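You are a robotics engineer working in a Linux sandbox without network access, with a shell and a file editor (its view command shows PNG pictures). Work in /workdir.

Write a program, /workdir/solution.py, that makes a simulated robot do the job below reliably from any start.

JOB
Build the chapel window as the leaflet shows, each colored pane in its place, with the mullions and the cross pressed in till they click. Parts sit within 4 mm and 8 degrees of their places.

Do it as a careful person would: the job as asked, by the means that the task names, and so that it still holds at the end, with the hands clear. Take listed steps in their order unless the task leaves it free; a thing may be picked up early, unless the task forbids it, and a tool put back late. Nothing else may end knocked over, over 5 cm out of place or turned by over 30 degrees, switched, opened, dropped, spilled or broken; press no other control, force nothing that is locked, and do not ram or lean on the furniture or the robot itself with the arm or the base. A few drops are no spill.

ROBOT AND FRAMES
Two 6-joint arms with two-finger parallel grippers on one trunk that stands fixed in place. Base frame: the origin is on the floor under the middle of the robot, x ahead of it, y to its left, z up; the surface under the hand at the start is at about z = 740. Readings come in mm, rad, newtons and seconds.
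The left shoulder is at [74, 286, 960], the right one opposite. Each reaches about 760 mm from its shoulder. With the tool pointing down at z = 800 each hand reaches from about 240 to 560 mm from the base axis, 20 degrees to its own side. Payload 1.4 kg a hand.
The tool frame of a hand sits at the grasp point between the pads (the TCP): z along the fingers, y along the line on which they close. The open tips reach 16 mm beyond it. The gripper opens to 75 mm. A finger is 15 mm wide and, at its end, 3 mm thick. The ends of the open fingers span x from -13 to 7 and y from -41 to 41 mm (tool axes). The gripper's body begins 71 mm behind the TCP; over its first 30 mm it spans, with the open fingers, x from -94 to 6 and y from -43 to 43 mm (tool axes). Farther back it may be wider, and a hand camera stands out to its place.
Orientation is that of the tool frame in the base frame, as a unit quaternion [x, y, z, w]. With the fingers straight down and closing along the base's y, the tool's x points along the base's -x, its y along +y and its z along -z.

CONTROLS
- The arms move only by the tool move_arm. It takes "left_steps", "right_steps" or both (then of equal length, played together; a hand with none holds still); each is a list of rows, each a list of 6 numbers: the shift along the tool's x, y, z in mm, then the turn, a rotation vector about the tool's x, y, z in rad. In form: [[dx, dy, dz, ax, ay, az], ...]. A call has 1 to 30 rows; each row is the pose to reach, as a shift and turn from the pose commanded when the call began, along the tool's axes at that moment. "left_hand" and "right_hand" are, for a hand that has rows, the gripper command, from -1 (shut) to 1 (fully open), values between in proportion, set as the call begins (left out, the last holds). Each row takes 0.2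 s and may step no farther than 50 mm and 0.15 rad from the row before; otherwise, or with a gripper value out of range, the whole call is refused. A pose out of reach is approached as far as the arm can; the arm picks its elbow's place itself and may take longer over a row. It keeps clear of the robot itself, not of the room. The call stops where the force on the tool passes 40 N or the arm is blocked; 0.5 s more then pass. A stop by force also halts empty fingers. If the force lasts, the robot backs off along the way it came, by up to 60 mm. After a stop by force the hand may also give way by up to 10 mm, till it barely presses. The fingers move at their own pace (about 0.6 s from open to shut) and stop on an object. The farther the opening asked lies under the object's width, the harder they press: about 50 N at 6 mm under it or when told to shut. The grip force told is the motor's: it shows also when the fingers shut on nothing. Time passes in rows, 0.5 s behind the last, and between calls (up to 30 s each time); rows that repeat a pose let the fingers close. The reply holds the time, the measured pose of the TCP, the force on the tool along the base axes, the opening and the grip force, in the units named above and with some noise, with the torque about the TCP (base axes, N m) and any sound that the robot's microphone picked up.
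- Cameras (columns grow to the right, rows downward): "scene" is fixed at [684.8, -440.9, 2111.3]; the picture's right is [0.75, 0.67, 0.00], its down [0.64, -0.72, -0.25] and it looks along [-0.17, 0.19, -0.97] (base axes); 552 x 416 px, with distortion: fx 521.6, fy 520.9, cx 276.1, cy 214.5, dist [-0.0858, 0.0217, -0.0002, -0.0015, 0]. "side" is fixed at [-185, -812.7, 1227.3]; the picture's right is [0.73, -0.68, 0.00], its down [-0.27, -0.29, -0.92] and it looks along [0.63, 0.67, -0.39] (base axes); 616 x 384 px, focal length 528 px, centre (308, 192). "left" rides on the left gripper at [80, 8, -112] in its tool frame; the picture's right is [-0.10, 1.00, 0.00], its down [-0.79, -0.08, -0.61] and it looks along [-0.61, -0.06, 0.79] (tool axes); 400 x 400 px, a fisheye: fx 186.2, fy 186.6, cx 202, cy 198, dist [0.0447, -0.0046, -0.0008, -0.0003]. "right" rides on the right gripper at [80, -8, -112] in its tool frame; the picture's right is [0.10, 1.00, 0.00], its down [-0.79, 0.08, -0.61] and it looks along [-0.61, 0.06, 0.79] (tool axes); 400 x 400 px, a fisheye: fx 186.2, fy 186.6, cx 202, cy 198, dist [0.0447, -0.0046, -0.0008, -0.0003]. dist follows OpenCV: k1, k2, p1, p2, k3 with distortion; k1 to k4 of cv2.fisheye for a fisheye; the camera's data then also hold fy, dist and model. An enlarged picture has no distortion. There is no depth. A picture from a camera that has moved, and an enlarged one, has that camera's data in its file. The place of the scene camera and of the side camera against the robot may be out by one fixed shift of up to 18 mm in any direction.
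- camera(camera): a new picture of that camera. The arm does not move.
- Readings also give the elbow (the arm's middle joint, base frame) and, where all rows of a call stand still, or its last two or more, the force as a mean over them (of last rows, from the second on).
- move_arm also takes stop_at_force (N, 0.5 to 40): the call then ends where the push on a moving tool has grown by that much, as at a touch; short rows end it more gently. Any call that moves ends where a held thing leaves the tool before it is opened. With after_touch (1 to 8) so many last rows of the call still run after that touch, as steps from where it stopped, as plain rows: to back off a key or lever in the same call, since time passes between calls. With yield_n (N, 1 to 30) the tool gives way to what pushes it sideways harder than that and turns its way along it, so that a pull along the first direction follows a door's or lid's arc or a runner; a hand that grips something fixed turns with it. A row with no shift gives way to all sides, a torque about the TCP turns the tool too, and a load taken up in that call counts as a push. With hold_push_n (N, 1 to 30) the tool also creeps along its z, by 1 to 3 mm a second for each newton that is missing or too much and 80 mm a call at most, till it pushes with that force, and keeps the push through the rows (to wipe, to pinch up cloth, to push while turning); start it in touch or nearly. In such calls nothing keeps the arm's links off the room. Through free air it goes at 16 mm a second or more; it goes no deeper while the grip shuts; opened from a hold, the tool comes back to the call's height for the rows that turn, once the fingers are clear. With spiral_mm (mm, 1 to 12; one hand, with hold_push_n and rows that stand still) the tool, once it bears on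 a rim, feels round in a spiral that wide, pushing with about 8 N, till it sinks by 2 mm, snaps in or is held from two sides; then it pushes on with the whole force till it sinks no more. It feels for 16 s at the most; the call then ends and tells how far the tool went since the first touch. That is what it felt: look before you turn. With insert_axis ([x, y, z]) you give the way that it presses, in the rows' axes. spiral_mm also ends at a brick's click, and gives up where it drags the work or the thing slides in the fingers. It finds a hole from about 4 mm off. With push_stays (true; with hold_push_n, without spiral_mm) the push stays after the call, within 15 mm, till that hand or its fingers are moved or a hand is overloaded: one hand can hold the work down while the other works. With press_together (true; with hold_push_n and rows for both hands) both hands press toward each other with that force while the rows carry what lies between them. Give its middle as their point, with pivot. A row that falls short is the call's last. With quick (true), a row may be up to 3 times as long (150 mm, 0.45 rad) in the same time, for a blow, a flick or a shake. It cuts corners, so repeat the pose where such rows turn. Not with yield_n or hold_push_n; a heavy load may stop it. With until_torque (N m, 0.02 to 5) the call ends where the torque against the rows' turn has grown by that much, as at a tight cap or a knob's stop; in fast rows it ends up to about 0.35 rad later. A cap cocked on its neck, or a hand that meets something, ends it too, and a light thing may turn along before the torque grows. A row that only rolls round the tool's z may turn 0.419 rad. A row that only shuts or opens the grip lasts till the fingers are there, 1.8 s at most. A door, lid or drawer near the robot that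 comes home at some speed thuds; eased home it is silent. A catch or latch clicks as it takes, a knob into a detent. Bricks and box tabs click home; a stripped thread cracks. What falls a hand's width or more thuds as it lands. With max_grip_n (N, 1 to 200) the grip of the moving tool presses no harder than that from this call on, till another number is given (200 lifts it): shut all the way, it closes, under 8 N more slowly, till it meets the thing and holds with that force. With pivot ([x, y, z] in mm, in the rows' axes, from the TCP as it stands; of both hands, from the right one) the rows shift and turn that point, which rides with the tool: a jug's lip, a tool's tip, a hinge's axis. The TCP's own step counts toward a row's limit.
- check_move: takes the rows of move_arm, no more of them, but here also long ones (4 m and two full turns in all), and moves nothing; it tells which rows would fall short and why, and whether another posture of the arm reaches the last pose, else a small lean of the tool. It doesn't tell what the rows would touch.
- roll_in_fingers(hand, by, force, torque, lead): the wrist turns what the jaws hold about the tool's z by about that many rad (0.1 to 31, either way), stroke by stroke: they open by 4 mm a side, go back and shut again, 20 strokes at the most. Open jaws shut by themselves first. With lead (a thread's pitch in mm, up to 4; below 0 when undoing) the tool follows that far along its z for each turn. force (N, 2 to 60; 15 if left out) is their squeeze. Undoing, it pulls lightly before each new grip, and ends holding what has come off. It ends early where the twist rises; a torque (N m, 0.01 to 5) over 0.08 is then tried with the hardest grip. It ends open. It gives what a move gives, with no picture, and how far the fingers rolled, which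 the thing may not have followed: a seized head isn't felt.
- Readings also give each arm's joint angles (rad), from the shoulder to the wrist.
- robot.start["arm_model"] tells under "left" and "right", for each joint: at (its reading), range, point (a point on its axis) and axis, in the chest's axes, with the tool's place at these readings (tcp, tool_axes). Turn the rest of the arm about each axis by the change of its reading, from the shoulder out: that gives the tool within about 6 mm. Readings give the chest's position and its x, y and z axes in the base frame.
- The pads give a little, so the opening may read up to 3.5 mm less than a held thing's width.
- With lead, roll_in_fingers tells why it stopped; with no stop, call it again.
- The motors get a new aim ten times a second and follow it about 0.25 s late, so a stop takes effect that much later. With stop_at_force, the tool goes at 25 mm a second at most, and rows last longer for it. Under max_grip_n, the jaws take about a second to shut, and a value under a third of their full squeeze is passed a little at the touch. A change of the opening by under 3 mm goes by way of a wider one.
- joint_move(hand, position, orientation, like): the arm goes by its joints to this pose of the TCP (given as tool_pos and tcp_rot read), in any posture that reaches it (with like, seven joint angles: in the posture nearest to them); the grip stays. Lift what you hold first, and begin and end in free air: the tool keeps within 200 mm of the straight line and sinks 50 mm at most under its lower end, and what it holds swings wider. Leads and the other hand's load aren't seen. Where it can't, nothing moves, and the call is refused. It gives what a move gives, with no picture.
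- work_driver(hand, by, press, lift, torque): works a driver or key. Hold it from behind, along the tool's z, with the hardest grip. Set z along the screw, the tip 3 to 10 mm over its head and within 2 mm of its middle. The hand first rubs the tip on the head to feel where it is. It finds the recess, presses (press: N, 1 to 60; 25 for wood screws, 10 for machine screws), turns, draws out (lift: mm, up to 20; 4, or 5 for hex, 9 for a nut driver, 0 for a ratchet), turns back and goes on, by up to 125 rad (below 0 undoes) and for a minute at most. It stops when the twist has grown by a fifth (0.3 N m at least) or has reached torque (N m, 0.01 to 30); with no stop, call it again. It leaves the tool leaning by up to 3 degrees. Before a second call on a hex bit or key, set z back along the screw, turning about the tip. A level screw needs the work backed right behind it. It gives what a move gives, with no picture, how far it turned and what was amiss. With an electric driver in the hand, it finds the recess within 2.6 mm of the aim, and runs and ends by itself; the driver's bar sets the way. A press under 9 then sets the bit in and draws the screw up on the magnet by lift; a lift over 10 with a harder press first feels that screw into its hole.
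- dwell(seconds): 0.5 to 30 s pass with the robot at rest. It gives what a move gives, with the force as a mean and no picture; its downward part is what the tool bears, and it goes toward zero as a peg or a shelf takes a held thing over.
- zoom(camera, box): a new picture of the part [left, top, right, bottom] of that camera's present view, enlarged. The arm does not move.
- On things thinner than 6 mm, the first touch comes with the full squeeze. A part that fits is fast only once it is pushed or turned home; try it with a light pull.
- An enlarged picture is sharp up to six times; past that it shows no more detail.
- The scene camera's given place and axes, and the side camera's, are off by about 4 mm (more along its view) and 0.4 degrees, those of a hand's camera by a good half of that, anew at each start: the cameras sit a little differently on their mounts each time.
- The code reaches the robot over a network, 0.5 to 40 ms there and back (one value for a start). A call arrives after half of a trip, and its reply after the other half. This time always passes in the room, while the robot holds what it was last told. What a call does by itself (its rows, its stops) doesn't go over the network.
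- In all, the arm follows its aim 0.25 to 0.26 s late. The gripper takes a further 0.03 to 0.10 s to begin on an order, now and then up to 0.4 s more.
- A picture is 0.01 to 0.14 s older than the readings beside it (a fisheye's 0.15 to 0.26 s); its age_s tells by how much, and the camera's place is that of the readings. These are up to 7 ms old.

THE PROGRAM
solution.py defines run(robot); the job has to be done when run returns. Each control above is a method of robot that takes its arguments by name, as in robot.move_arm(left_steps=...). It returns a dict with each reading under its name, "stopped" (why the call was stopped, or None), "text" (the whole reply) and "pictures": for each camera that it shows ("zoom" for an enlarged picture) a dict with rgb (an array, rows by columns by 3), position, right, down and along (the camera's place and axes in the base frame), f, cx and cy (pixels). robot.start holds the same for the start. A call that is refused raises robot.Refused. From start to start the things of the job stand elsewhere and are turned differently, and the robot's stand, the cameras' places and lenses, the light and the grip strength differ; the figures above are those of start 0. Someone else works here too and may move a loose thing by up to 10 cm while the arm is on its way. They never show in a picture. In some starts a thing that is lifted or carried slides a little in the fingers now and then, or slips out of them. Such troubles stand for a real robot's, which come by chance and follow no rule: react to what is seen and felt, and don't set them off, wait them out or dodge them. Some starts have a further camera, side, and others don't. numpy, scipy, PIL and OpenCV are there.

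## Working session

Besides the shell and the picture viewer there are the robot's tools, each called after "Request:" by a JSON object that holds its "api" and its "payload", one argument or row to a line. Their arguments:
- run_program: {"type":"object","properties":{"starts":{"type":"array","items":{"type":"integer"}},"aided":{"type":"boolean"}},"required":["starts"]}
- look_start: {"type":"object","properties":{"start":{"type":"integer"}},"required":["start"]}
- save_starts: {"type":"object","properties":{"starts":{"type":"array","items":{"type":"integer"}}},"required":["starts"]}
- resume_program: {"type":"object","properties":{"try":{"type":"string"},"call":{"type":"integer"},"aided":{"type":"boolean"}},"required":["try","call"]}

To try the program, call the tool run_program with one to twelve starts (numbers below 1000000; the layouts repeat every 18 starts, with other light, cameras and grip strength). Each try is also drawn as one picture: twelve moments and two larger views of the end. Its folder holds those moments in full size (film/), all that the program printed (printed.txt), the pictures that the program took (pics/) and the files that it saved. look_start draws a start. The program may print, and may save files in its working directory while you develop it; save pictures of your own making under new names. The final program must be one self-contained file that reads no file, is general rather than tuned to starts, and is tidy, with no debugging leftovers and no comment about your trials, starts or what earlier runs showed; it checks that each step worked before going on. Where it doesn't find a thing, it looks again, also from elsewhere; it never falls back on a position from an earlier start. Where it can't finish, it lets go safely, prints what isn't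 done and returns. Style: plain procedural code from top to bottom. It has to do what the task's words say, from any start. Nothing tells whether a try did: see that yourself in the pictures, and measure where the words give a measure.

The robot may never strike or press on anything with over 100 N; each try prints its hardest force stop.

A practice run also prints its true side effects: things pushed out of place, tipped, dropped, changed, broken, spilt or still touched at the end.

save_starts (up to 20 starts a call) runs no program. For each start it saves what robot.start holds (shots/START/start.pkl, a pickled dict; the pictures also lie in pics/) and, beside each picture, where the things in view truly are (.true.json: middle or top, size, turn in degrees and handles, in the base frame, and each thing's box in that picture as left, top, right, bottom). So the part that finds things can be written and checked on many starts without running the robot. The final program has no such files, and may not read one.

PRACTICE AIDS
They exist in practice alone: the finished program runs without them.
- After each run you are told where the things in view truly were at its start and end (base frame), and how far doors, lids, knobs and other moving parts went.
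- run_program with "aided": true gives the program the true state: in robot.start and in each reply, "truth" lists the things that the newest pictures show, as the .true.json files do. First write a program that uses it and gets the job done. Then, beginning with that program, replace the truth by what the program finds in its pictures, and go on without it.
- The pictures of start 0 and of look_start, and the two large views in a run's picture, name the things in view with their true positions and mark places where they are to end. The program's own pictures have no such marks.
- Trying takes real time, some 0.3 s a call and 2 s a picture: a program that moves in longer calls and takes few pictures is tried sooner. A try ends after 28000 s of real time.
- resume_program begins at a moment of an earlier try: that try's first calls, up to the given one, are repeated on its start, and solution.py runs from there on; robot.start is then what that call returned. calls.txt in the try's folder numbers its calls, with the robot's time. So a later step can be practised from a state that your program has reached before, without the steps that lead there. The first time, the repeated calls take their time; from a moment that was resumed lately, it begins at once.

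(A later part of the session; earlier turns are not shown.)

```bash
cd /workdir && ls && wc -l src/* && cat build.py
```

```text
__pycache__
a.txt
a1.py
b.txt
build.py
c0.py
dev.py
dev.txt
drop.py
e1.py
e10.py
e11.py
e2.py
e3.py
e5.py
e6.py
e7.py
e8.py
e9.py
ed.py
hooks.py
k0.py
kin.py
lay.py
lg.sh
lg2.sh
lib.py
m1.py
mont.py
off.py
pics
plot.py
reach.py
rect.py
runs
seg.py
shots
solution.py
src
src_old10
src_old11
src_old12
src_old13
src_old6
src_old7
src_old8
src_old9
st.py
stands.pkl
start0
summ.py
t1.py
t10.py
t11.py
t12.py
t13.py
t14.py
t15.py
t16.py
t17.py
t18.py
t19.py
t2.py
t20.py
t21.py
t22.py
t23.py
t24.py
t25.py
t26.py
t27.py
t28.py
t29.py
t3.py
t30.py
t31.py
t32.py
t33.py
t34.py
t35.py
t36.py
t37.py
t38.py
t39.py
t4.py
t40.py
t41.py
t42.py
t43.py
t44.py
t45.py
t46.py
t47.py
t48.py
t49.py
t5.py
t50.py
t51.py
t52.py
t53.py
t54.py
t55.py
t56.py
t57.py
t58.py
t59.py
t6.py
t60.py
t61.py
t62.py
t63.py
t64.py
t65.py
t66.py
t67.py
t68.py
t69.py
t7.py
t70.py
t71.py
t72.py
t8.py
t9.py
unused.py
v
vc.py
vf.py
vz.py
x37.py
x38.py
zooms.pkl
  132 src/p1_arm.py
  154 src/p2_shapes.py
  407 src/p3_vision.py
  186 src/p4_move.py
  247 src/p5_plan.py
  353 src/p6_look.py
  444 src/p7_job.py
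 1923 total
import glob,sys
def text(): return ''.join(open(f).read() for f in sorted(glob.glob('/workdir/src/p*.py')))
if __name__=='__main__':
    open('/workdir/lib.py','w').write(text())
    if len(sys.argv)>1:
        open('/workdir/solution.py','w').write(text()+''.join('\n\n'+open(f).read() for f in sys.argv[1:] if f!='final'))
```

```bash
cd /workdir && cat src/p7_job.py
```

```text
# ---------------------------------------------------------------- handling a part

def top_of(name):
    return apply(things[name]["pose"], [(0, 0, SHAPES[things[name]["shape"]]["points"][:, 2].max())])[0]


def inspect(arm, name):
    """Look at a part that stands ahead of the hand."""
    view, base = picture(arm), things[name]["base"]
    if not sight(arm, base, [view]):
        raise Trouble(f"the {base} is not where it was", base)
    turned = things[name]["pose"] @ turn(Z, np.pi / 2)
    if base == "holder" and gold_covered(view, turned) > gold_covered(view, things[name]["pose"]):
        things[name]["pose"] = turned
        raise Trouble("the cross stands the other way")
    play = {0: (0.8, 0.6, 0.1, 0.02, 0.01, 0.02)}
    if base != name and not refit(name, [view], things[name]["pose"] @ shift(z=8), play):
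        raise Trouble(f"{name} is not in the {base}", name)


def check_grip(arm, views=None):
    """See how the held part sits in the fingers: as believed, a little off, slid down, or swung between the pads."""
    spreads = {0: (0.1, 0.1, 0.1, 0.001, 0.001, 0.001), 0.02: (1, 0.6, 1, 0.008, 0.007, 0.008),
               0.04: (1.2, 0.6, 6, 0.008, 0.01, 0.008), 0.2: (10, 0.6, 12, 0.008, 0.25, 0.008)}
    if arm.opening < arm.width / 2:
        raise Trouble(f"{arm.held} has left the hand")
    if views is None:
        view, points = picture(arm), outline_of(arm.held)
        views = [view, close_up(arm, view, points[points[:, 2] < points[:, 2].min() + 75])]
    plumb = arm.tool @ shift(z=5) @ turn(Y, np.arctan2(arm.tool[2, 0], arm.tool[2, 2]))
    seen = refit(arm.held, views, plumb, spreads)
    arm.grip = inverse(arm.tool) @ things[arm.held]["pose"]
    return seen


def grab(move):
    """Shut the fingers on a part."""
    arm, name, width = move.arm, move.name, move.grip[1]

    def goal(rise=0.0):
        return shift(z=rise) @ things[name]["pose"] @ move.grasp

    belief.tried.append((name, arm.hand, move.grip))
    above = outline_of(name)[:, 2].max() - apply(goal(), [(6, 0, 16)])[0, 2] + 18
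    travel(arm, joints_for(arm.hand, goal(above)), gape(width))
    inspect(arm, name)
    settle(arm, goal(above - 5), TIPS, 2.0, 0.03)
    slide(arm, goal(4))
    sight(arm, things[name]["base"], [picture(arm)])
    settle(arm, goal(), TIPS, 0.8, 0.015)
    if length(step_between(goal(), arm.tool)[:3]) > 6:
        raise Trouble(f"the hand does not get to {name}", name)
    shut(arm)
    if not max(0.8, width - 4.5) < arm.opening < width + 3:
        set_fingers(arm, gape(width))
        raise Trouble(f"the fingers did not close on {name}", name)
    miss = step_between(goal(), arm.tool)
    arm.held, arm.width, things[name]["base"] = name, arm.opening, arm.hand
    arm.grip = inverse(move.grasp @ from_step(miss * [1, 0, 1, 0, 1, 0]))
    for place in STEPS:
        place.part = None if place.part == name else place.part


def catches_due():
    return sum(place.catch for place in STEPS if place.part)


def press_home(arm, catches):
    """Push straight down, harder each time, till so many catches have been heard to take; then ease off."""
    for push in (3.0, 4.5, 6.0):
        drive(arm, [joints_for(arm.hand, shift(z=-1.5) @ arm.tool)], push)
        if belief.latched >= catches:
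            break
    if push > 3:
        drive(arm, [arm.joints], 3.0)


def press_on_top(arm, name):
    """Press a part home with the shut finger tips."""
    shut(arm)
    corners = np.array([(6, 0, 15.6), (-7.4, 0, 15.6)])
    tip = corners[apply(arm.tool, corners)[:, 2].argmin()]
    goal = shift(*top_of(name) - apply(arm.tool, [tip])[0]) @ arm.tool
    for _ in range(3):
        slide(arm, shift(z=6) @ goal)
        settle(arm, shift(z=4) @ goal, tip, 1.0, 0.05)
        slide(arm, goal)
        press_home(arm, catches_due())
        if belief.latched >= catches_due():
            break
    lift(arm, 25)


def let_go(arm, place):
    """Open the fingers, draw back, and check that the part sits in its place."""
    name, arm.held = arm.held, None
    things[name].update(base="plinth", pose=place_pose(place))
    place.part = name
    set_fingers(arm, arm.width + 10)
    lift(arm, 50)
    if not is_seated(arm, name):
        things[name]["pose"], place.part = place_pose(place, place.entry), None
        raise Trouble(f"{name} does not sit in its place", name)


def is_seated(arm, name):
    """Look at a part that was just let go: from where the hand is, and then from other sides."""
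    for swing in (None, 0.0, 0.7, -0.7):
        arm, view = (arm, picture(arm)) if swing is None else look_over(middle_of(name), 230, swing, 30 * DEG)
        if not sight(arm, "plinth", [view]):
            continue
        seat, views = things[name]["pose"], [view, close_up(arm, view, outline_of(name))]
        seen = refit(name, views, seat, {0: (1, 1, 1.5, 0.02, 0.02, 0.02), 0.04: (2, 2, 6, 0.05, 0.05, 0.03)}, 0.5)
        off = abs(outline_of(name) - apply(seat, SHAPES[things[name]["shape"]]["points"]))
        if not seen or off.max() > 3.5 or kind_of(name) in ("pane", "mullion"):
            things[name]["pose"] = seat
        if seen and off.max() < {"cross": 6, "mullion": 12}.get(kind_of(name), 3.5):
            return True
    return False


def best_twist(arm, place):
    """The turn, among those that leave the held part as it is, with which it goes to a place best."""
    turns = SYMMETRIES[kind_of(arm.held)]
    costs = working_costs(arm, place_pose(place, place.release + 2) @ turns @ inverse(arm.grip), arm.width + 10, 0.2)
    if not np.isfinite(costs.min()):
        raise Trouble(f"{arm.held} can't be put there as it is held")
    return turns[costs.argmin()]


def leave(arm, spot):
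    """Lower the held part till it is felt to touch the table, and leave it there."""
    name, pose = arm.held, spot.pose @ best_twist(arm, spot)
    belief.worked_at = spot.pose[:3, 3]
    travel(arm, joints_for(arm.hand, shift(z=28) @ pose @ inverse(arm.grip)))
    check_grip(arm)
    sight_racks(arm, picture(arm), spot.pose[:3, 3])
    slide(arm, shift(z=14) @ pose @ inverse(arm.grip))
    settle(arm, shift(z=11) @ pose @ inverse(arm.grip), TIPS, 2.0, 0.012)
    for drop in (8, 7, 7, 7):
        height = middle_of(name)[2]
        dip(arm, middle_of(name), drop, 0.8)
        if height - middle_of(name)[2] < drop - 3:
            break
    arm.held, things[name]["base"] = None, name
    set_down(name, shift(*(things[name]["pose"] - pose)[:2, 3]) @ pose)
    doubt(name, [4, 4, 0, 0, 0, 0.04])
    set_fingers(arm, arm.width + 10)
    lift(arm, 50)


# The tries at lowering a part that is let fall: how far past its mark to aim, the push, and how far short will do.
# A pane has to be inside its grooves, but only just: deeper down it would lever a mullion out of its catch.
DIPS = {"pane": [(beyond, 0, 1.2) for beyond in (-1.8, -0.5, 0.7, 2.0, 3.5)],
        "gable": [(-1.5, 0, 1.5), (-0.3, 0, 1.5), (0.8, 0, 1.5), (1.5, 0.3, 2.5), (1.5, 0.6, 4.5)],
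        "cross": [(0.5, 0.8, -1.5), (2.5, 1.2, -1.5)]}
# A camera is least sure along its line of sight, so a part that does not go in is tried farther off and nearer by.
ASIDES = {"part": (0.0, 0.0, 1.4, -1.4), "cross": (0.0, 2.5, -2.5, 5.0), "cross, edge on": (1.6, 4.1, -0.9, 6.6)}


def put(arm, place):
    """Take the held part to its place in the window, guided by the hand's camera, and leave it there."""
    name, twist = arm.held, best_twist(arm, place)
    foot, dropped = apply(inverse(twist), [(0, 0, 0)]), place.release > 0 and not place.catch

    def goal(rise):
        return place_pose(place, rise) @ twist @ inverse(arm.grip)

    def foot_now():
        return apply(things[name]["pose"], foot)[0]

    def height():
        return foot_now()[2] - place_pose(place)[2, 3]

    def look():
        view = picture(arm)
        mouth = apply(place_pose(place, place.entry), circle(place.span, 0, corners=8))
        views = [view, close_up(arm, view, np.vstack([mouth, outline_of(name) if dropped else foot_now()]))]
        if not check_grip(arm, views):
            raise Trouble(f"{name} is not seen in the hand")
        if not sight(arm, "plinth", views):
            raise Trouble("the plinth is not where it was", "plinth")
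        if place.on == "gable":
            refit("gable", views, things["gable"]["pose"], {0: (1.2, 0.6, 0.3, 0.01, 0.002, 0.005)})

    def line_up(aside):
        slide(arm, goal(place.entry + 9))
        for count in range(5):
            lean, away = shoulder_lean(arm, foot_now()), unit((foot_now() - (arm.tool @ arm.mount)[:3, 3])[:2])
            across = lean * min(8.5, place.entry + 7 - place.release) + aside * away
            was_there = settle(arm, shift(*across) @ goal(place.entry + 6), apply(arm.grip, foot)[0], 0.7, 0.012, lean)
            if count and was_there:
                break
            look()

    def enter():
        low = max(place.release, place.entry - 7)
        for beyond, push, slack in DIPS.get(kind_of(name), [(0, 0.8, 2.2), (0, 2.0, 2.2)]):
            dip(arm, foot_now(), height() - low + beyond, push)
            if name == "cross":
                check_grip(arm)
            if height() < low + slack or belief.latched > catches_due():
                return True
        return False

    belief.worked_at = place_pose(place)[:3, 3]
    edge_on = abs(arm.grip[1, 1]) > 0.7
    sidesteps = (-40, 40) if name == "gable" and edge_on else (0,)
    hovers = joints_for(arm.hand, goal(place.entry + 25) @ shift(y=np.array(sidesteps)))
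    travel(arm, hovers[leeway(hovers).argmax()])
    if name == "cross":
        shut(arm, GENTLE)
    look()
    for aside in ASIDES["part" if name != "cross" else "cross, edge on" if edge_on else "cross"]:
        line_up(aside)
        if enter():
            break
    else:
        raise Trouble(f"{name} does not go in")
    if place.catch and not place.release:
        slide(arm, goal(0))
        press_home(arm, catches_due() + 1)
    let_go(arm, place)
    if place.catch and place.release:
        press_on_top(arm, name)


def carry_out(move):
    """Pick a part up and take it to the window, or to a spot on the table."""
    grab(move)
    slide(move.arm, shift(z=45) @ move.arm.tool)
    check_grip(move.arm)
    (put if move.place.on else leave)(move.arm, move.place)


# ---------------------------------------------------------------- the job

LIGHT_STEPS = [make_place("light", shift(*at, PLINTH_TOP - RECESS_DEPTH), "plinth", RECESS_DEPTH, span=25)
               for at in RECESSES]
MULLION_STEPS = [make_place("mullion", shift(*at, PLINTH_TOP - SOCKET_DEPTH), "plinth", SOCKET_DEPTH, span=25,
                            catch=True) for at in SOCKETS]
PANE_STEPS = [make_place(paint + " pane", shift(x, WINDOW, z), "plinth", MULLION_TOP - z, MULLION_TOP - z - 3, span=42)
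              for z, paints in zip(PLINTH_TOP + PANE_HEIGHT * np.arange(3), PANE_ROWS)
              for x, paint in zip((-64, 0, 64), paints)]
GABLE_STEP = make_place("gable", shift(0, WINDOW, MULLION_TOP - GABLE_DEPTH), "plinth", GABLE_DEPTH, GABLE_DEPTH, 110)
CROSS_STEP = make_place("cross", shift(z=GABLE_TOP - BOSS_DEPTH), "gable", BOSS_DEPTH, 5.0, span=22, catch=True)
STEPS = [*LIGHT_STEPS, *MULLION_STEPS, *PANE_STEPS, GABLE_STEP, CROSS_STEP]
MOST_STEPS, MOST_FAILURES, TRIES_PER_GRASP = 120, 10, 3
MOST_PRESSES, PRESSES_PER_ROUND = 15, 6


def loose_parts(shape_name):
    placed = [place.part for place in STEPS]
    return [name for name, thing in things.items() if thing["shape"] == shape_name and name not in placed]


def cost_of_taking(name):
    ways = holds(name, things[name]["pose"], 1.0)
    return min((costs + grasps_for(*grip)[1]).min() for (_, grip), costs in ways.items())


def behind_the_window(name):
    """Whether the window, once it stands, will be in the way of taking a part."""
    unhindered = cost_of_taking(name)
    things["window"] = {"shape": "window", "pose": things["plinth"]["pose"], "base": "window"}
    hindered = cost_of_taking(name)
    del things["window"]
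    return hindered > unhindered + 1.5


def next_move(place):
    """The next move towards filling a place: straight there, by way of the table, or to make room."""
    gable_moves = sum(name == "gable" for name, _, _ in belief.tried)
    if place is MULLION_STEPS[0] and gable_moves < 3 and behind_the_window("gable"):
        move = move_by_table(["gable"], GABLE_STEP)
        if np.isfinite(move.cost):
            return move
    names = loose_parts(place.shape)
    for care in (1.0, 0.3):
        move = cheapest(direct_move(name, place, care) for name in names)
        if move.cost > 1.8:
            move = cheapest([move, move_by_table(names, place, care)])
        for name in names:
            if not np.isfinite(move.cost):
                points = [things[name]["pose"][:3, 3], place_pose(place)[:3, 3]]
                others = in_the_way(name, place, [other for other in loose_parts("mullion") if other != name], care)
                move = move_by_table(others, MULLION_STEPS[-1], care, points) if others else move
        if np.isfinite(move.cost):
            return move
    raise Trouble(f"no hand can take a {place.shape} to its place", names[0])


def set_aside(arm):
    """Leave the held part on the table, upright if that can be done."""
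    spots = free_spots(arm.held, True)
    poses = np.array([spot.pose for spot in spots]).reshape(-1, 1, 4, 4) @ SYMMETRIES[kind_of(arm.held)]
    costs = (working_costs(arm, poses @ inverse(arm.grip), gape(arm.width)) + 4 * (1 - poses[..., 2, 2])).min(1)
    if not np.isfinite(costs).any():
        raise Trouble(f"there is no spot for {arm.held}")
    leave(arm, spots[costs.argmin()])


def loosest_mullion():
    """The place whose mullion stands farthest from true; those that were pressed again already count less."""
    places, offs = [place for place in MULLION_STEPS if place.part], []
    arm, view = look_over(np.mean([top_of(place.part) for place in places], 0) - [0, 0, 50], 260, slant=35 * DEG)
    if not sight(arm, "plinth", [view]):
        raise Trouble("the plinth is not where it was", "plinth")
    for place in places:
        seat = things[place.part]["pose"] = place_pose(place)
        top = top_of(place.part)
        refit(place.part, [view, close_up(arm, view, [top - [0, 0, 25]])], seat @ shift(z=8),
              {0: (0.3, 0.3, 1, 0.006, 0.006, 0.01), 0.04: (0.3, 0.3, 1, 0.04, 0.04, 0.02)})
        offs.append(top_of(place.part) - top)
    scores = [min(length(off), 3) - length((top_of(place.part) - belief.worked_at)[:2]) / 100
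              - 2 * belief.reseated.count(place.part) for place, off in zip(places, offs)]
    return places[np.argmax(scores)]


def press_cross():
    """Come down on the cross once more with the shut finger tips, wherever the gable stands."""
    poses, costs = grasps_for(0, 0, 0, 0, 0, 0, 0)
    tools = shift(*top_of("gable") + [0, 0, 6]) @ turn(Z, np.arange(0, 360, 30) * DEG)[:, None] @ poses
    ways = [(arm, working_costs(arm, tools, 0) + costs) for arm in arms.values()]
    arm, costs = min(ways, key=lambda way: way[1].min())
    if np.isfinite(costs.min()):
        travel(arm, joints_for(arm.hand, shift(z=25) @ tools.reshape(-1, 4, 4)[costs.argmin()]), 20)
        inspect(arm, "gable")
        press_on_top(arm, "gable")


def secure():
    """A catch has let go or never took: press the cross again, or the likeliest mullion, with the gable off."""
    if len(belief.reseated) >= MOST_PRESSES:
        raise Trouble("a catch is open")
    if CROSS_STEP.part and len(belief.reseated) % PRESSES_PER_ROUND == 0:
        things["gable"]["shape"] = GABLE_STEP.shape = "crown"
        things.pop("cross", None)
        belief.reseated.append("cross")
        press_cross()
        return
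    if GABLE_STEP.part:
        move = move_by_table(["gable"], GABLE_STEP)
        move = move if np.isfinite(move.cost) else move_by_table(["gable"], GABLE_STEP, care=0.3)
        if not np.isfinite(move.cost):
            raise Trouble("no hand can take the gable off")
        carry_out(move)
        return
    place, catches = loosest_mullion(), belief.latched + 1
    belief.reseated.append(place.part)
    move = direct_move(place.part, place, widths=[18])
    move = move if move.cost < 2.5 else direct_move(place.part, place)
    if np.isfinite(move.cost):
        grab(move)
        slide(move.arm, place_pose(place) @ inverse(move.arm.grip))
        press_home(move.arm, catches)
        let_go(move.arm, place)


def recover(trouble):
    """Take the hands out of the work, and note what has to be looked for."""
    if trouble.missing and trouble.missing not in belief.lost:
        belief.lost.append(trouble.missing)
    for arm in arms.values():
        if arm.held:
            shut(arm)
        if arm.held and arm.opening < arm.width / 2:
            name, arm.held = arm.held, None
            belief.lost.insert(0, name)
            things[name]["base"] = name
            move_things([name], shift(z=min(0, TABLE + RACK_FLOOR - outline_of(name)[:, 2].min())))
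        for place in MULLION_STEPS:
            if arm.held and length((things[arm.held]["pose"] - place_pose(place))[:3, 3]) < 4:
                let_go(arm, place)
        if clearance(arm.hand, arm.joints, arm.opening, load_of(arm)) < 15:
            lift(arm, 40)


def take_step(keep_grasp):
    """Do the next thing that the job needs; False when there is none left.

    A part that is still held after a failure is tried again as it is, or set down for a new grasp.
    """
    place = next((place for place in STEPS if not place.part), None)
    carrier = next((arm for arm in arms.values() if arm.held), None)
    if "plinth" not in things:
        survey()
    elif belief.lost:
        (search_rack if belief.lost[0] in RACKS else search_part)(belief.lost[0])
        belief.lost.pop(0)
    elif loose_parts("tinted pane"):
        name_panes()
    elif carrier and things[carrier.held]["shape"] == place.shape and keep_grasp:
        put(carrier, place)
    elif carrier:
        set_aside(carrier)
    elif belief.latched < catches_due():
        secure()
    elif place:
        belief.reseated.clear()
        carry_out(next_move(place))
    else:
        return False
    return True


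def finish(robot):
    """Set down what is still held, take the hands away, and tell what is not done."""
    for arm in arms.values():
        try:
            if arm.held:
                set_aside(arm)
            travel(arm, PARKED)
        except (Trouble, robot.Refused, ValueError, cv2.error) as error:
            print("The", arm.hand, "hand could not get clear:", error)
    left = [place.shape for place in STEPS if not place.part]
    if left:
        print("Not in place:", ", ".join(left))
    if belief.latched < catches_due():
        print("Not all catches have clicked home.")


def run(robot):
    wake(robot)
    trouble, failures, done = None, 0, 0
    for _ in range(MOST_STEPS):
        try:
            if trouble:
                recover(trouble)
            trouble = None
            if not take_step(keep_grasp=failures % TRIES_PER_GRASP > 0):
                break
        except (Trouble, robot.Refused, ValueError, cv2.error) as error:
            trouble, failures = error if isinstance(error, Trouble) else Trouble(str(error)), failures + 1
        filled = sum(bool(place.part) for place in STEPS)
        if filled > done:
            done, failures = filled, 0
        if failures > MOST_FAILURES:
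            break
    if trouble:
        print("Given up:", trouble)
    finish(robot)
```

```bash
cd /workdir && python3 unused.py; python3 build.py final && cd /tmp && python3 -c "import sys;sys.path.insert(0,'/workdir');import solution; print('ok')"; cd /workdir; cat src/p1_arm.py src/p2_shapes.py
```

```text
unused run
grasps_for unused local _width
ok
"""Build the chapel window: tea lights, mullions, three rows of panes, gable, cross.

Every part is found in the pictures by fitting a model of its edges. The camera on the hand then
guides the hand to the part and the part to its place. Lengths are in mm, angles in rad, and
poses are 4 x 4 matrices in the base frame.
"""
import itertools
from types import SimpleNamespace

import cv2
import numpy as np
from scipy.optimize import linear_sum_assignment
from scipy.spatial import ConvexHull
from scipy.spatial.transform import Rotation

X, Y, Z = 0, 1, 2
DEG = np.pi / 180
TABLE = 740.0


# ---------------------------------------------------------------- poses

def shift(x=0.0, y=0.0, z=0.0):
    x, y, z = np.broadcast_arrays(x, y, z)
    pose = np.tile(np.eye(4), x.shape + (1, 1))
    pose[..., :3, 3] = np.stack([x, y, z], -1)
    return pose


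def turn(axis, angle):
    i, j = (axis + 1) % 3, (axis + 2) % 3
    pose = np.tile(np.eye(4), np.shape(angle) + (1, 1))
    pose[..., i, i] = pose[..., j, j] = np.cos(angle)
    pose[..., j, i] = np.sin(angle)
    pose[..., i, j] = -np.sin(angle)
    return pose


def inverse(pose):
    return np.linalg.inv(pose)


def apply(pose, points):
    return np.asarray(points, float) @ pose[..., :3, :3].swapaxes(-1, -2) + pose[..., None, :3, 3]


def from_step(step):
    """The pose for a shift and a rotation vector."""
    pose = shift(*step[:3])
    pose[:3, :3] = Rotation.from_rotvec(step[3:]).as_matrix()
    return pose


def step_between(first, second):
    """Shift and rotation vector from one pose to another, along the axes of the first."""
    pose = inverse(first) @ second
    return np.concatenate([pose[..., :3, 3], Rotation.from_matrix(pose[..., :3, :3]).as_rotvec()], -1)


def length(vectors):
    return np.linalg.norm(vectors, axis=-1)


def unit(vectors):
    return vectors / (length(vectors)[..., None] + 1e-12)


def on_table(x, y, yaw):
    return shift(x, y, TABLE) @ turn(Z, yaw)


# ---------------------------------------------------------------- the arms' geometry

SIDE = {"left": 1.0, "right": -1.0}
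OTHER = {"left": "right", "right": "left"}
LOWEST = np.array([-2.583, -1.536, 0.035, -1.536, 0.035, -2.059])
HIGHEST = np.array([3.019, 2.059, 3.054, 1.536, 3.107, 2.059])
DOWN = turn(Y, np.pi)
WRIST = np.array([-44.0, 0.0, -166.3])


def links(hand, joints):
    """The frames of the six joints and of the tool."""
    s, q = SIDE[hand], np.moveaxis(joints, -1, 0)
    steps = [shift(60, 300 * s, 960) @ turn(Z, -s * q[0]),
             shift(x=20) @ turn(Y, q[1]),
             shift(z=264) @ turn(Y, q[2] - np.pi / 2),
             shift(245, 0, 60) @ turn(Y, q[3] - np.pi / 2),
             shift(z=-74) @ turn(X, s * (q[4] - np.pi / 2)),
             turn(Z, s * q[5]),
             DOWN @ shift(*-WRIST)]
    return list(itertools.accumulate(steps, np.matmul))


def tool_at(hand, joints):
    return links(hand, joints)[-1]


def jacobian(hand, joints, point):
    """How a point that rides on the tool shifts and turns with each joint."""
    s, frames = SIDE[hand], links(hand, joints)
    axes = np.array([f[:3, k] for f, k in zip(frames, (Z, Y, Y, Y, X, Z))])
    axes *= np.array([-s, 1, 1, 1, s, s])[:, None]
    origins = np.array([f[:3, 3] for f in frames[:6]])
    return np.vstack([np.cross(axes, point - origins).T, axes.T])


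def joints_for(hand, pose):
    """The joint angles for a tool pose, NaN where it is out of reach."""
    s = SIDE[hand]
    wrist = apply(pose, [WRIST])[..., 0, :] - [60, 300 * s, 960]
    swing = np.arctan2(wrist[..., 1], wrist[..., 0])
    local = turn(Z, -swing) @ pose
    pitch = np.arctan2(-local[..., 2, 2], local[..., 0, 2])
    out = length(wrist[..., :2]) - 20 - 74 * np.cos(pitch)
    up = wrist[..., 2] + 74 * np.sin(pitch)
    forearm = np.hypot(245, 60)
    cosine = (out ** 2 + up ** 2 - 264 ** 2 - forearm ** 2) / (2 * 264 * forearm)
    bend = np.arccos(np.where(abs(cosine) <= 1, cosine, np.nan))
    shoulder = np.arctan2(out, up) - np.arctan2(forearm * np.sin(bend), 264 + forearm * cosine)
    elbow = bend + np.arctan2(60, 245)
    rest = turn(Y, np.pi / 2 - pitch) @ local @ DOWN
    return np.stack([-s * swing, shoulder, elbow, pitch - shoulder - elbow + np.pi / 2,
                     np.pi / 2 + s * np.arctan2(-rest[..., 1, 2], rest[..., 2, 2]),
                     s * np.arctan2(-rest[..., 0, 1], rest[..., 0, 0])], -1)


def leeway(joints):
    """The least angle left to a joint's end, a stretched elbow or a folded wrist."""
    room = np.minimum(joints - LOWEST, HIGHEST - joints).min(-1)
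    room = np.minimum(room, 0.5 * (joints[..., 2] - 0.5))
    return np.nan_to_num(np.minimum(room, 1.25 - abs(joints[..., 4] - np.pi / 2)), nan=-1.0)


# ---------------------------------------------------------------- shapes

OUTLINE, RIM, LIP = 0, 1, 2


def solid(points, paint, faint=False):
    """A convex solid with its planes and edges. A faint one hides things but is not looked for."""
    points = np.array(points, float)
    planes = ConvexHull(points).equations
    planes = planes[~np.triu(length(planes[:, None] - planes) < 1e-3, 1).any(0)]
    lies_on = abs(points @ planes[:, :3].T + planes[:, 3]) < 0.01
    edges = []
    for a, b in itertools.combinations(range(len(planes)), 2):
        ends = points[lies_on[:, a] & lies_on[:, b]]
        if len(ends) > 1 and not faint:
            order = np.argsort(ends @ np.cross(planes[a, :3], planes[b, :3]))
            edges.append((ends[order[0]], ends[order[-1]], planes[a, :3], planes[b, :3], OUTLINE, paint))
    return {"points": points, "planes": planes, "edges": edges, "paint": paint}


def rectangle(wide, deep, z, x=0.0, y=0.0):
    return np.array([[x + a * wide / 2, y + b * deep / 2, z] for a, b in ((1, 1), (-1, 1), (-1, -1), (1, -1))])


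def circle(radius, z, x=0.0, y=0.0, corners=24):
    angles = np.arange(corners) * 2 * np.pi / corners
    return np.stack([x + radius * np.cos(angles), y + radius * np.sin(angles), 0 * angles + z], -1)


def block(wide, deep, bottom, top, paint, x=0.0, y=0.0, faint=False):
    return solid([*rectangle(wide, deep, bottom, x, y), *rectangle(wide, deep, top, x, y)], paint, faint)


def slab(wide, deep, height, paint, chamfer=1.0):
    """A block with its upper and lower edges broken."""
    rings = [(chamfer, 0), (0, chamfer), (0, height - chamfer), (chamfer, height)]
    return solid([p for inset, z in rings for p in rectangle(wide - 2 * inset, deep - 2 * inset, z)], paint)


def hole(outer, inner, paint):
    """The edges of a hole: its lip on the surface, and its rim below the chamfer."""
    up, edges = np.array([0, 0, 1.0]), []
    for a, b, c, d in zip(outer, np.roll(outer, -1, 0), inner, np.roll(inner, -1, 0)):
        chamfer, wall = unit(np.cross(b - a, c - a)), unit(np.cross(up, b - a))
        edges += [(a, b, up, chamfer, LIP, paint), (c, d, chamfer, wall, RIM, paint)]
    return edges


def shape(solids, holes=(), spacing=1.5):
    """Solids and holes, with points spread along all of their edges."""
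    rows = []
    for a, b, first, second, kind, paint in [e for s in solids for e in s["edges"]] + sum(holes, []):
        count = max(1, int(length(b - a) / spacing))
        for part in (np.arange(count) + 0.5) / count:
            rows.append((a + (b - a) * part, unit(b - a), first, second, kind, paint,
                         min(part, 1 - part) * length(b - a) if length(b - a) > 6 else 3.0))
    keys = ("at", "along", "first", "second", "kind", "paint", "from_end")
    return {"solids": solids, "points": np.vstack([s["points"] for s in solids]),
            "edges": {key: np.array([row[k] for row in rows]) for k, key in enumerate(keys)}}


PLINTH_TOP = 24.0
SOCKETS = [(x, -28.0) for x in (-96, -32, 32, 96)]
RECESSES = [(-50.0, 30.0), (50.0, 30.0)]
RACK_SOCKETS = [(x, 0.0) for x in (-84, -28, 28, 84)]
PANE_SLOTS = [(x, y) for y in (-70, 0, 70) for x in (-75, 0, 75)]
PANE_ROWS = [("green", "red", "green"), ("blue", "yellow", "blue"), ("purple", "white", "purple")]
PANE_PAINTS = ("green", "red", "blue", "yellow", "purple", "white")
RACK_FLOOR, HOLDER_FLOOR = 6.0, 3.1
MULLION_LENGTH = 149.0
PANE_HEIGHT = 40.0
GABLE_TOP = 70.0
RECESS_DEPTH, SOCKET_DEPTH, GABLE_DEPTH, BOSS_DEPTH = 6.0, 16.0, 11.0, 12.0
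MULLION_TOP = PLINTH_TOP - SOCKET_DEPTH + MULLION_LENGTH
WINDOW = SOCKETS[0][1]


def socket(wide, deep, z, x, y, paint, chamfer=1.1):
    return hole(rectangle(wide + 2 * chamfer, deep + 2 * chamfer, z, x, y),
                rectangle(wide, deep, z - chamfer, x, y), paint)


def mullion_shape():
    solids = []
    for side in (1, -1):
        rings = [(13.0, 3.1, 7.5, 0.0), (16.0, 3.1, 9.0, 1.5), (16.0, 3.1, 9.0, 143.0), (13.0, 4.9, 7.5, 149.0)]
        solids.append(solid([p for wide, inner, outer, z in rings
                             for p in rectangle(wide, outer - inner, z, y=side * (inner + outer) / 2)], "brown"))
    return shape(solids + [block(6, 12, 1, 145, "brown", faint=True)])


def pane_shape(paint):
    rings = [(52.3, 0), (56.3, 2), (56.3, PANE_HEIGHT - 2), (52.3, PANE_HEIGHT)]
    return shape([solid([p for wide, z in rings for p in rectangle(wide, 5, z)], paint)])


def gable_solids():
    arch = [(110, 0), (110, 17), (90, 30.3), (55, 44.2), (14, 54.1)]
    boss = [*rectangle(28, 26.2, 50), *rectangle(28, 26.2, GABLE_TOP - 1.2), *rectangle(25.6, 23.8, GABLE_TOP)]
    body = [(a * x, b * 15, z) for x, z in arch for a in (1, -1) for b in (1, -1)]
    return [solid(body, "brown"), solid(boss, "brown")]


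def cross_solids(foot):
    post = [*rectangle(7, 7, foot), *rectangle(10, 10, foot + 1.5), *rectangle(10, 10, foot + 66)]
    return [solid(post, "gold"), block(38, 10.2, foot + 40.3, foot + 50.2, "gold")]


def finger_shape(side):
    """A finger whose pad lies in the plane y = 0."""
    rings = [[(x, side * y, z) for x in (6, inner) for y in (0, thick)]
             for z, inner, thick in ((15.6, -7.4, 1.9), (-12, -27, 6.6), (-50, -53, 22.3), (-71, -70, 24))]
    return shape([solid(rings[k] + rings[k + 1], "black", faint=k == 2) for k in range(3)])


SHAPES = {
    "plinth": shape([slab(250, 125, PLINTH_TOP, "wood")],
                    [socket(16.7, 18.7, PLINTH_TOP, x, y, "wood") for x, y in SOCKETS]
                    + [hole(circle(21.5, PLINTH_TOP, x, y), circle(20.45, PLINTH_TOP - 1.2, x, y), "wood")
                       for x, y in RECESSES]),
    "mullion rack": shape([slab(220, 60, 26, "wood")], [socket(19.2, 21.2, 26, x, y, "wood") for x, y in RACK_SOCKETS]),
    "pane rack": shape([slab(235, 190, 22, "wood")]),
    "holder": shape([block(55, 55, 0, 14, "wood")]),
    "light": shape([solid([*circle(18.5, 0), *circle(19, 0.5), *circle(19, 16), *circle(18, 17)], "white"),
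                    solid([*circle(5.5, 17, corners=8), (0, 0, 36)], "flame", faint=True)]),
    "mullion": mullion_shape(),
    "gable": shape(gable_solids(), [socket(11, 11, GABLE_TOP, 0, 0, "brown", 1.4)]),
    "cross": shape(cross_solids(0), spacing=1.0),
    "crown": shape(gable_solids() + cross_solids(GABLE_TOP - BOSS_DEPTH)),
    "window": shape([block(208, 18, PLINTH_TOP, MULLION_TOP, "brown", y=WINDOW, faint=True)]),
    "stand": shape([block(421, 192, 0, 3, "white"),
                    solid([*rectangle(421, 3, 0, y=-94.5), *rectangle(421, 3, 270, y=54)], "white"),
                    solid([*rectangle(260, 180, 0), *rectangle(260, 2, 225, y=32)], "white", faint=True)], spacing=5),
    "shelf": shape([block(245, 860, 780, 850, "black", x=45, faint=True),
                    block(70, 70, 850, 1700, "black", x=-45, faint=True),
                    block(140, 140, 0, 780, "black", faint=True),
                    *(block(110, 110, 850, 1000, "black", x=60, y=y, faint=True) for y in (-300, 300))]),
    "finger+": finger_shape(1),
    "finger-": finger_shape(-1),
    "palm": shape([block(100, 110, -170, -68, "black", x=-44, faint=True)]),
    **{paint + " pane": pane_shape(paint) for paint in (*PANE_PAINTS, "tinted")},
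}
WEIGHTS = {"gable": 1.5, "crown": 1.6, "mullion": 0.2, "light": 0.15}

# The ways in which each kind of part comes to rest, upright first, and the turns that leave it as it was.
RESTS = {kind: np.array([np.eye(4), *(turn(axis, angle * DEG) for axis, angle in tilts)])
         for kind, tilts in {"light": [(Y, 90), (Y, 133)], "mullion": [(X, 90), (Y, 90)], "pane": [(X, 90)],
                             "cross": [(X, 90), (Y, 69), (Y, 132)], "gable": [(X, 90)], "crown": [(X, 90)]}.items()}
HALF_TURNS = turn(Z, np.array([0, np.pi]))
SYMMETRIES = {"light": turn(Z, np.arange(0, 360, 10) * DEG), "mullion": HALF_TURNS, "gable": HALF_TURNS,
              "cross": HALF_TURNS, "crown": HALF_TURNS,
              "pane": np.concatenate([HALF_TURNS, HALF_TURNS @ shift(z=PANE_HEIGHT) @ turn(X, np.pi)])}
```

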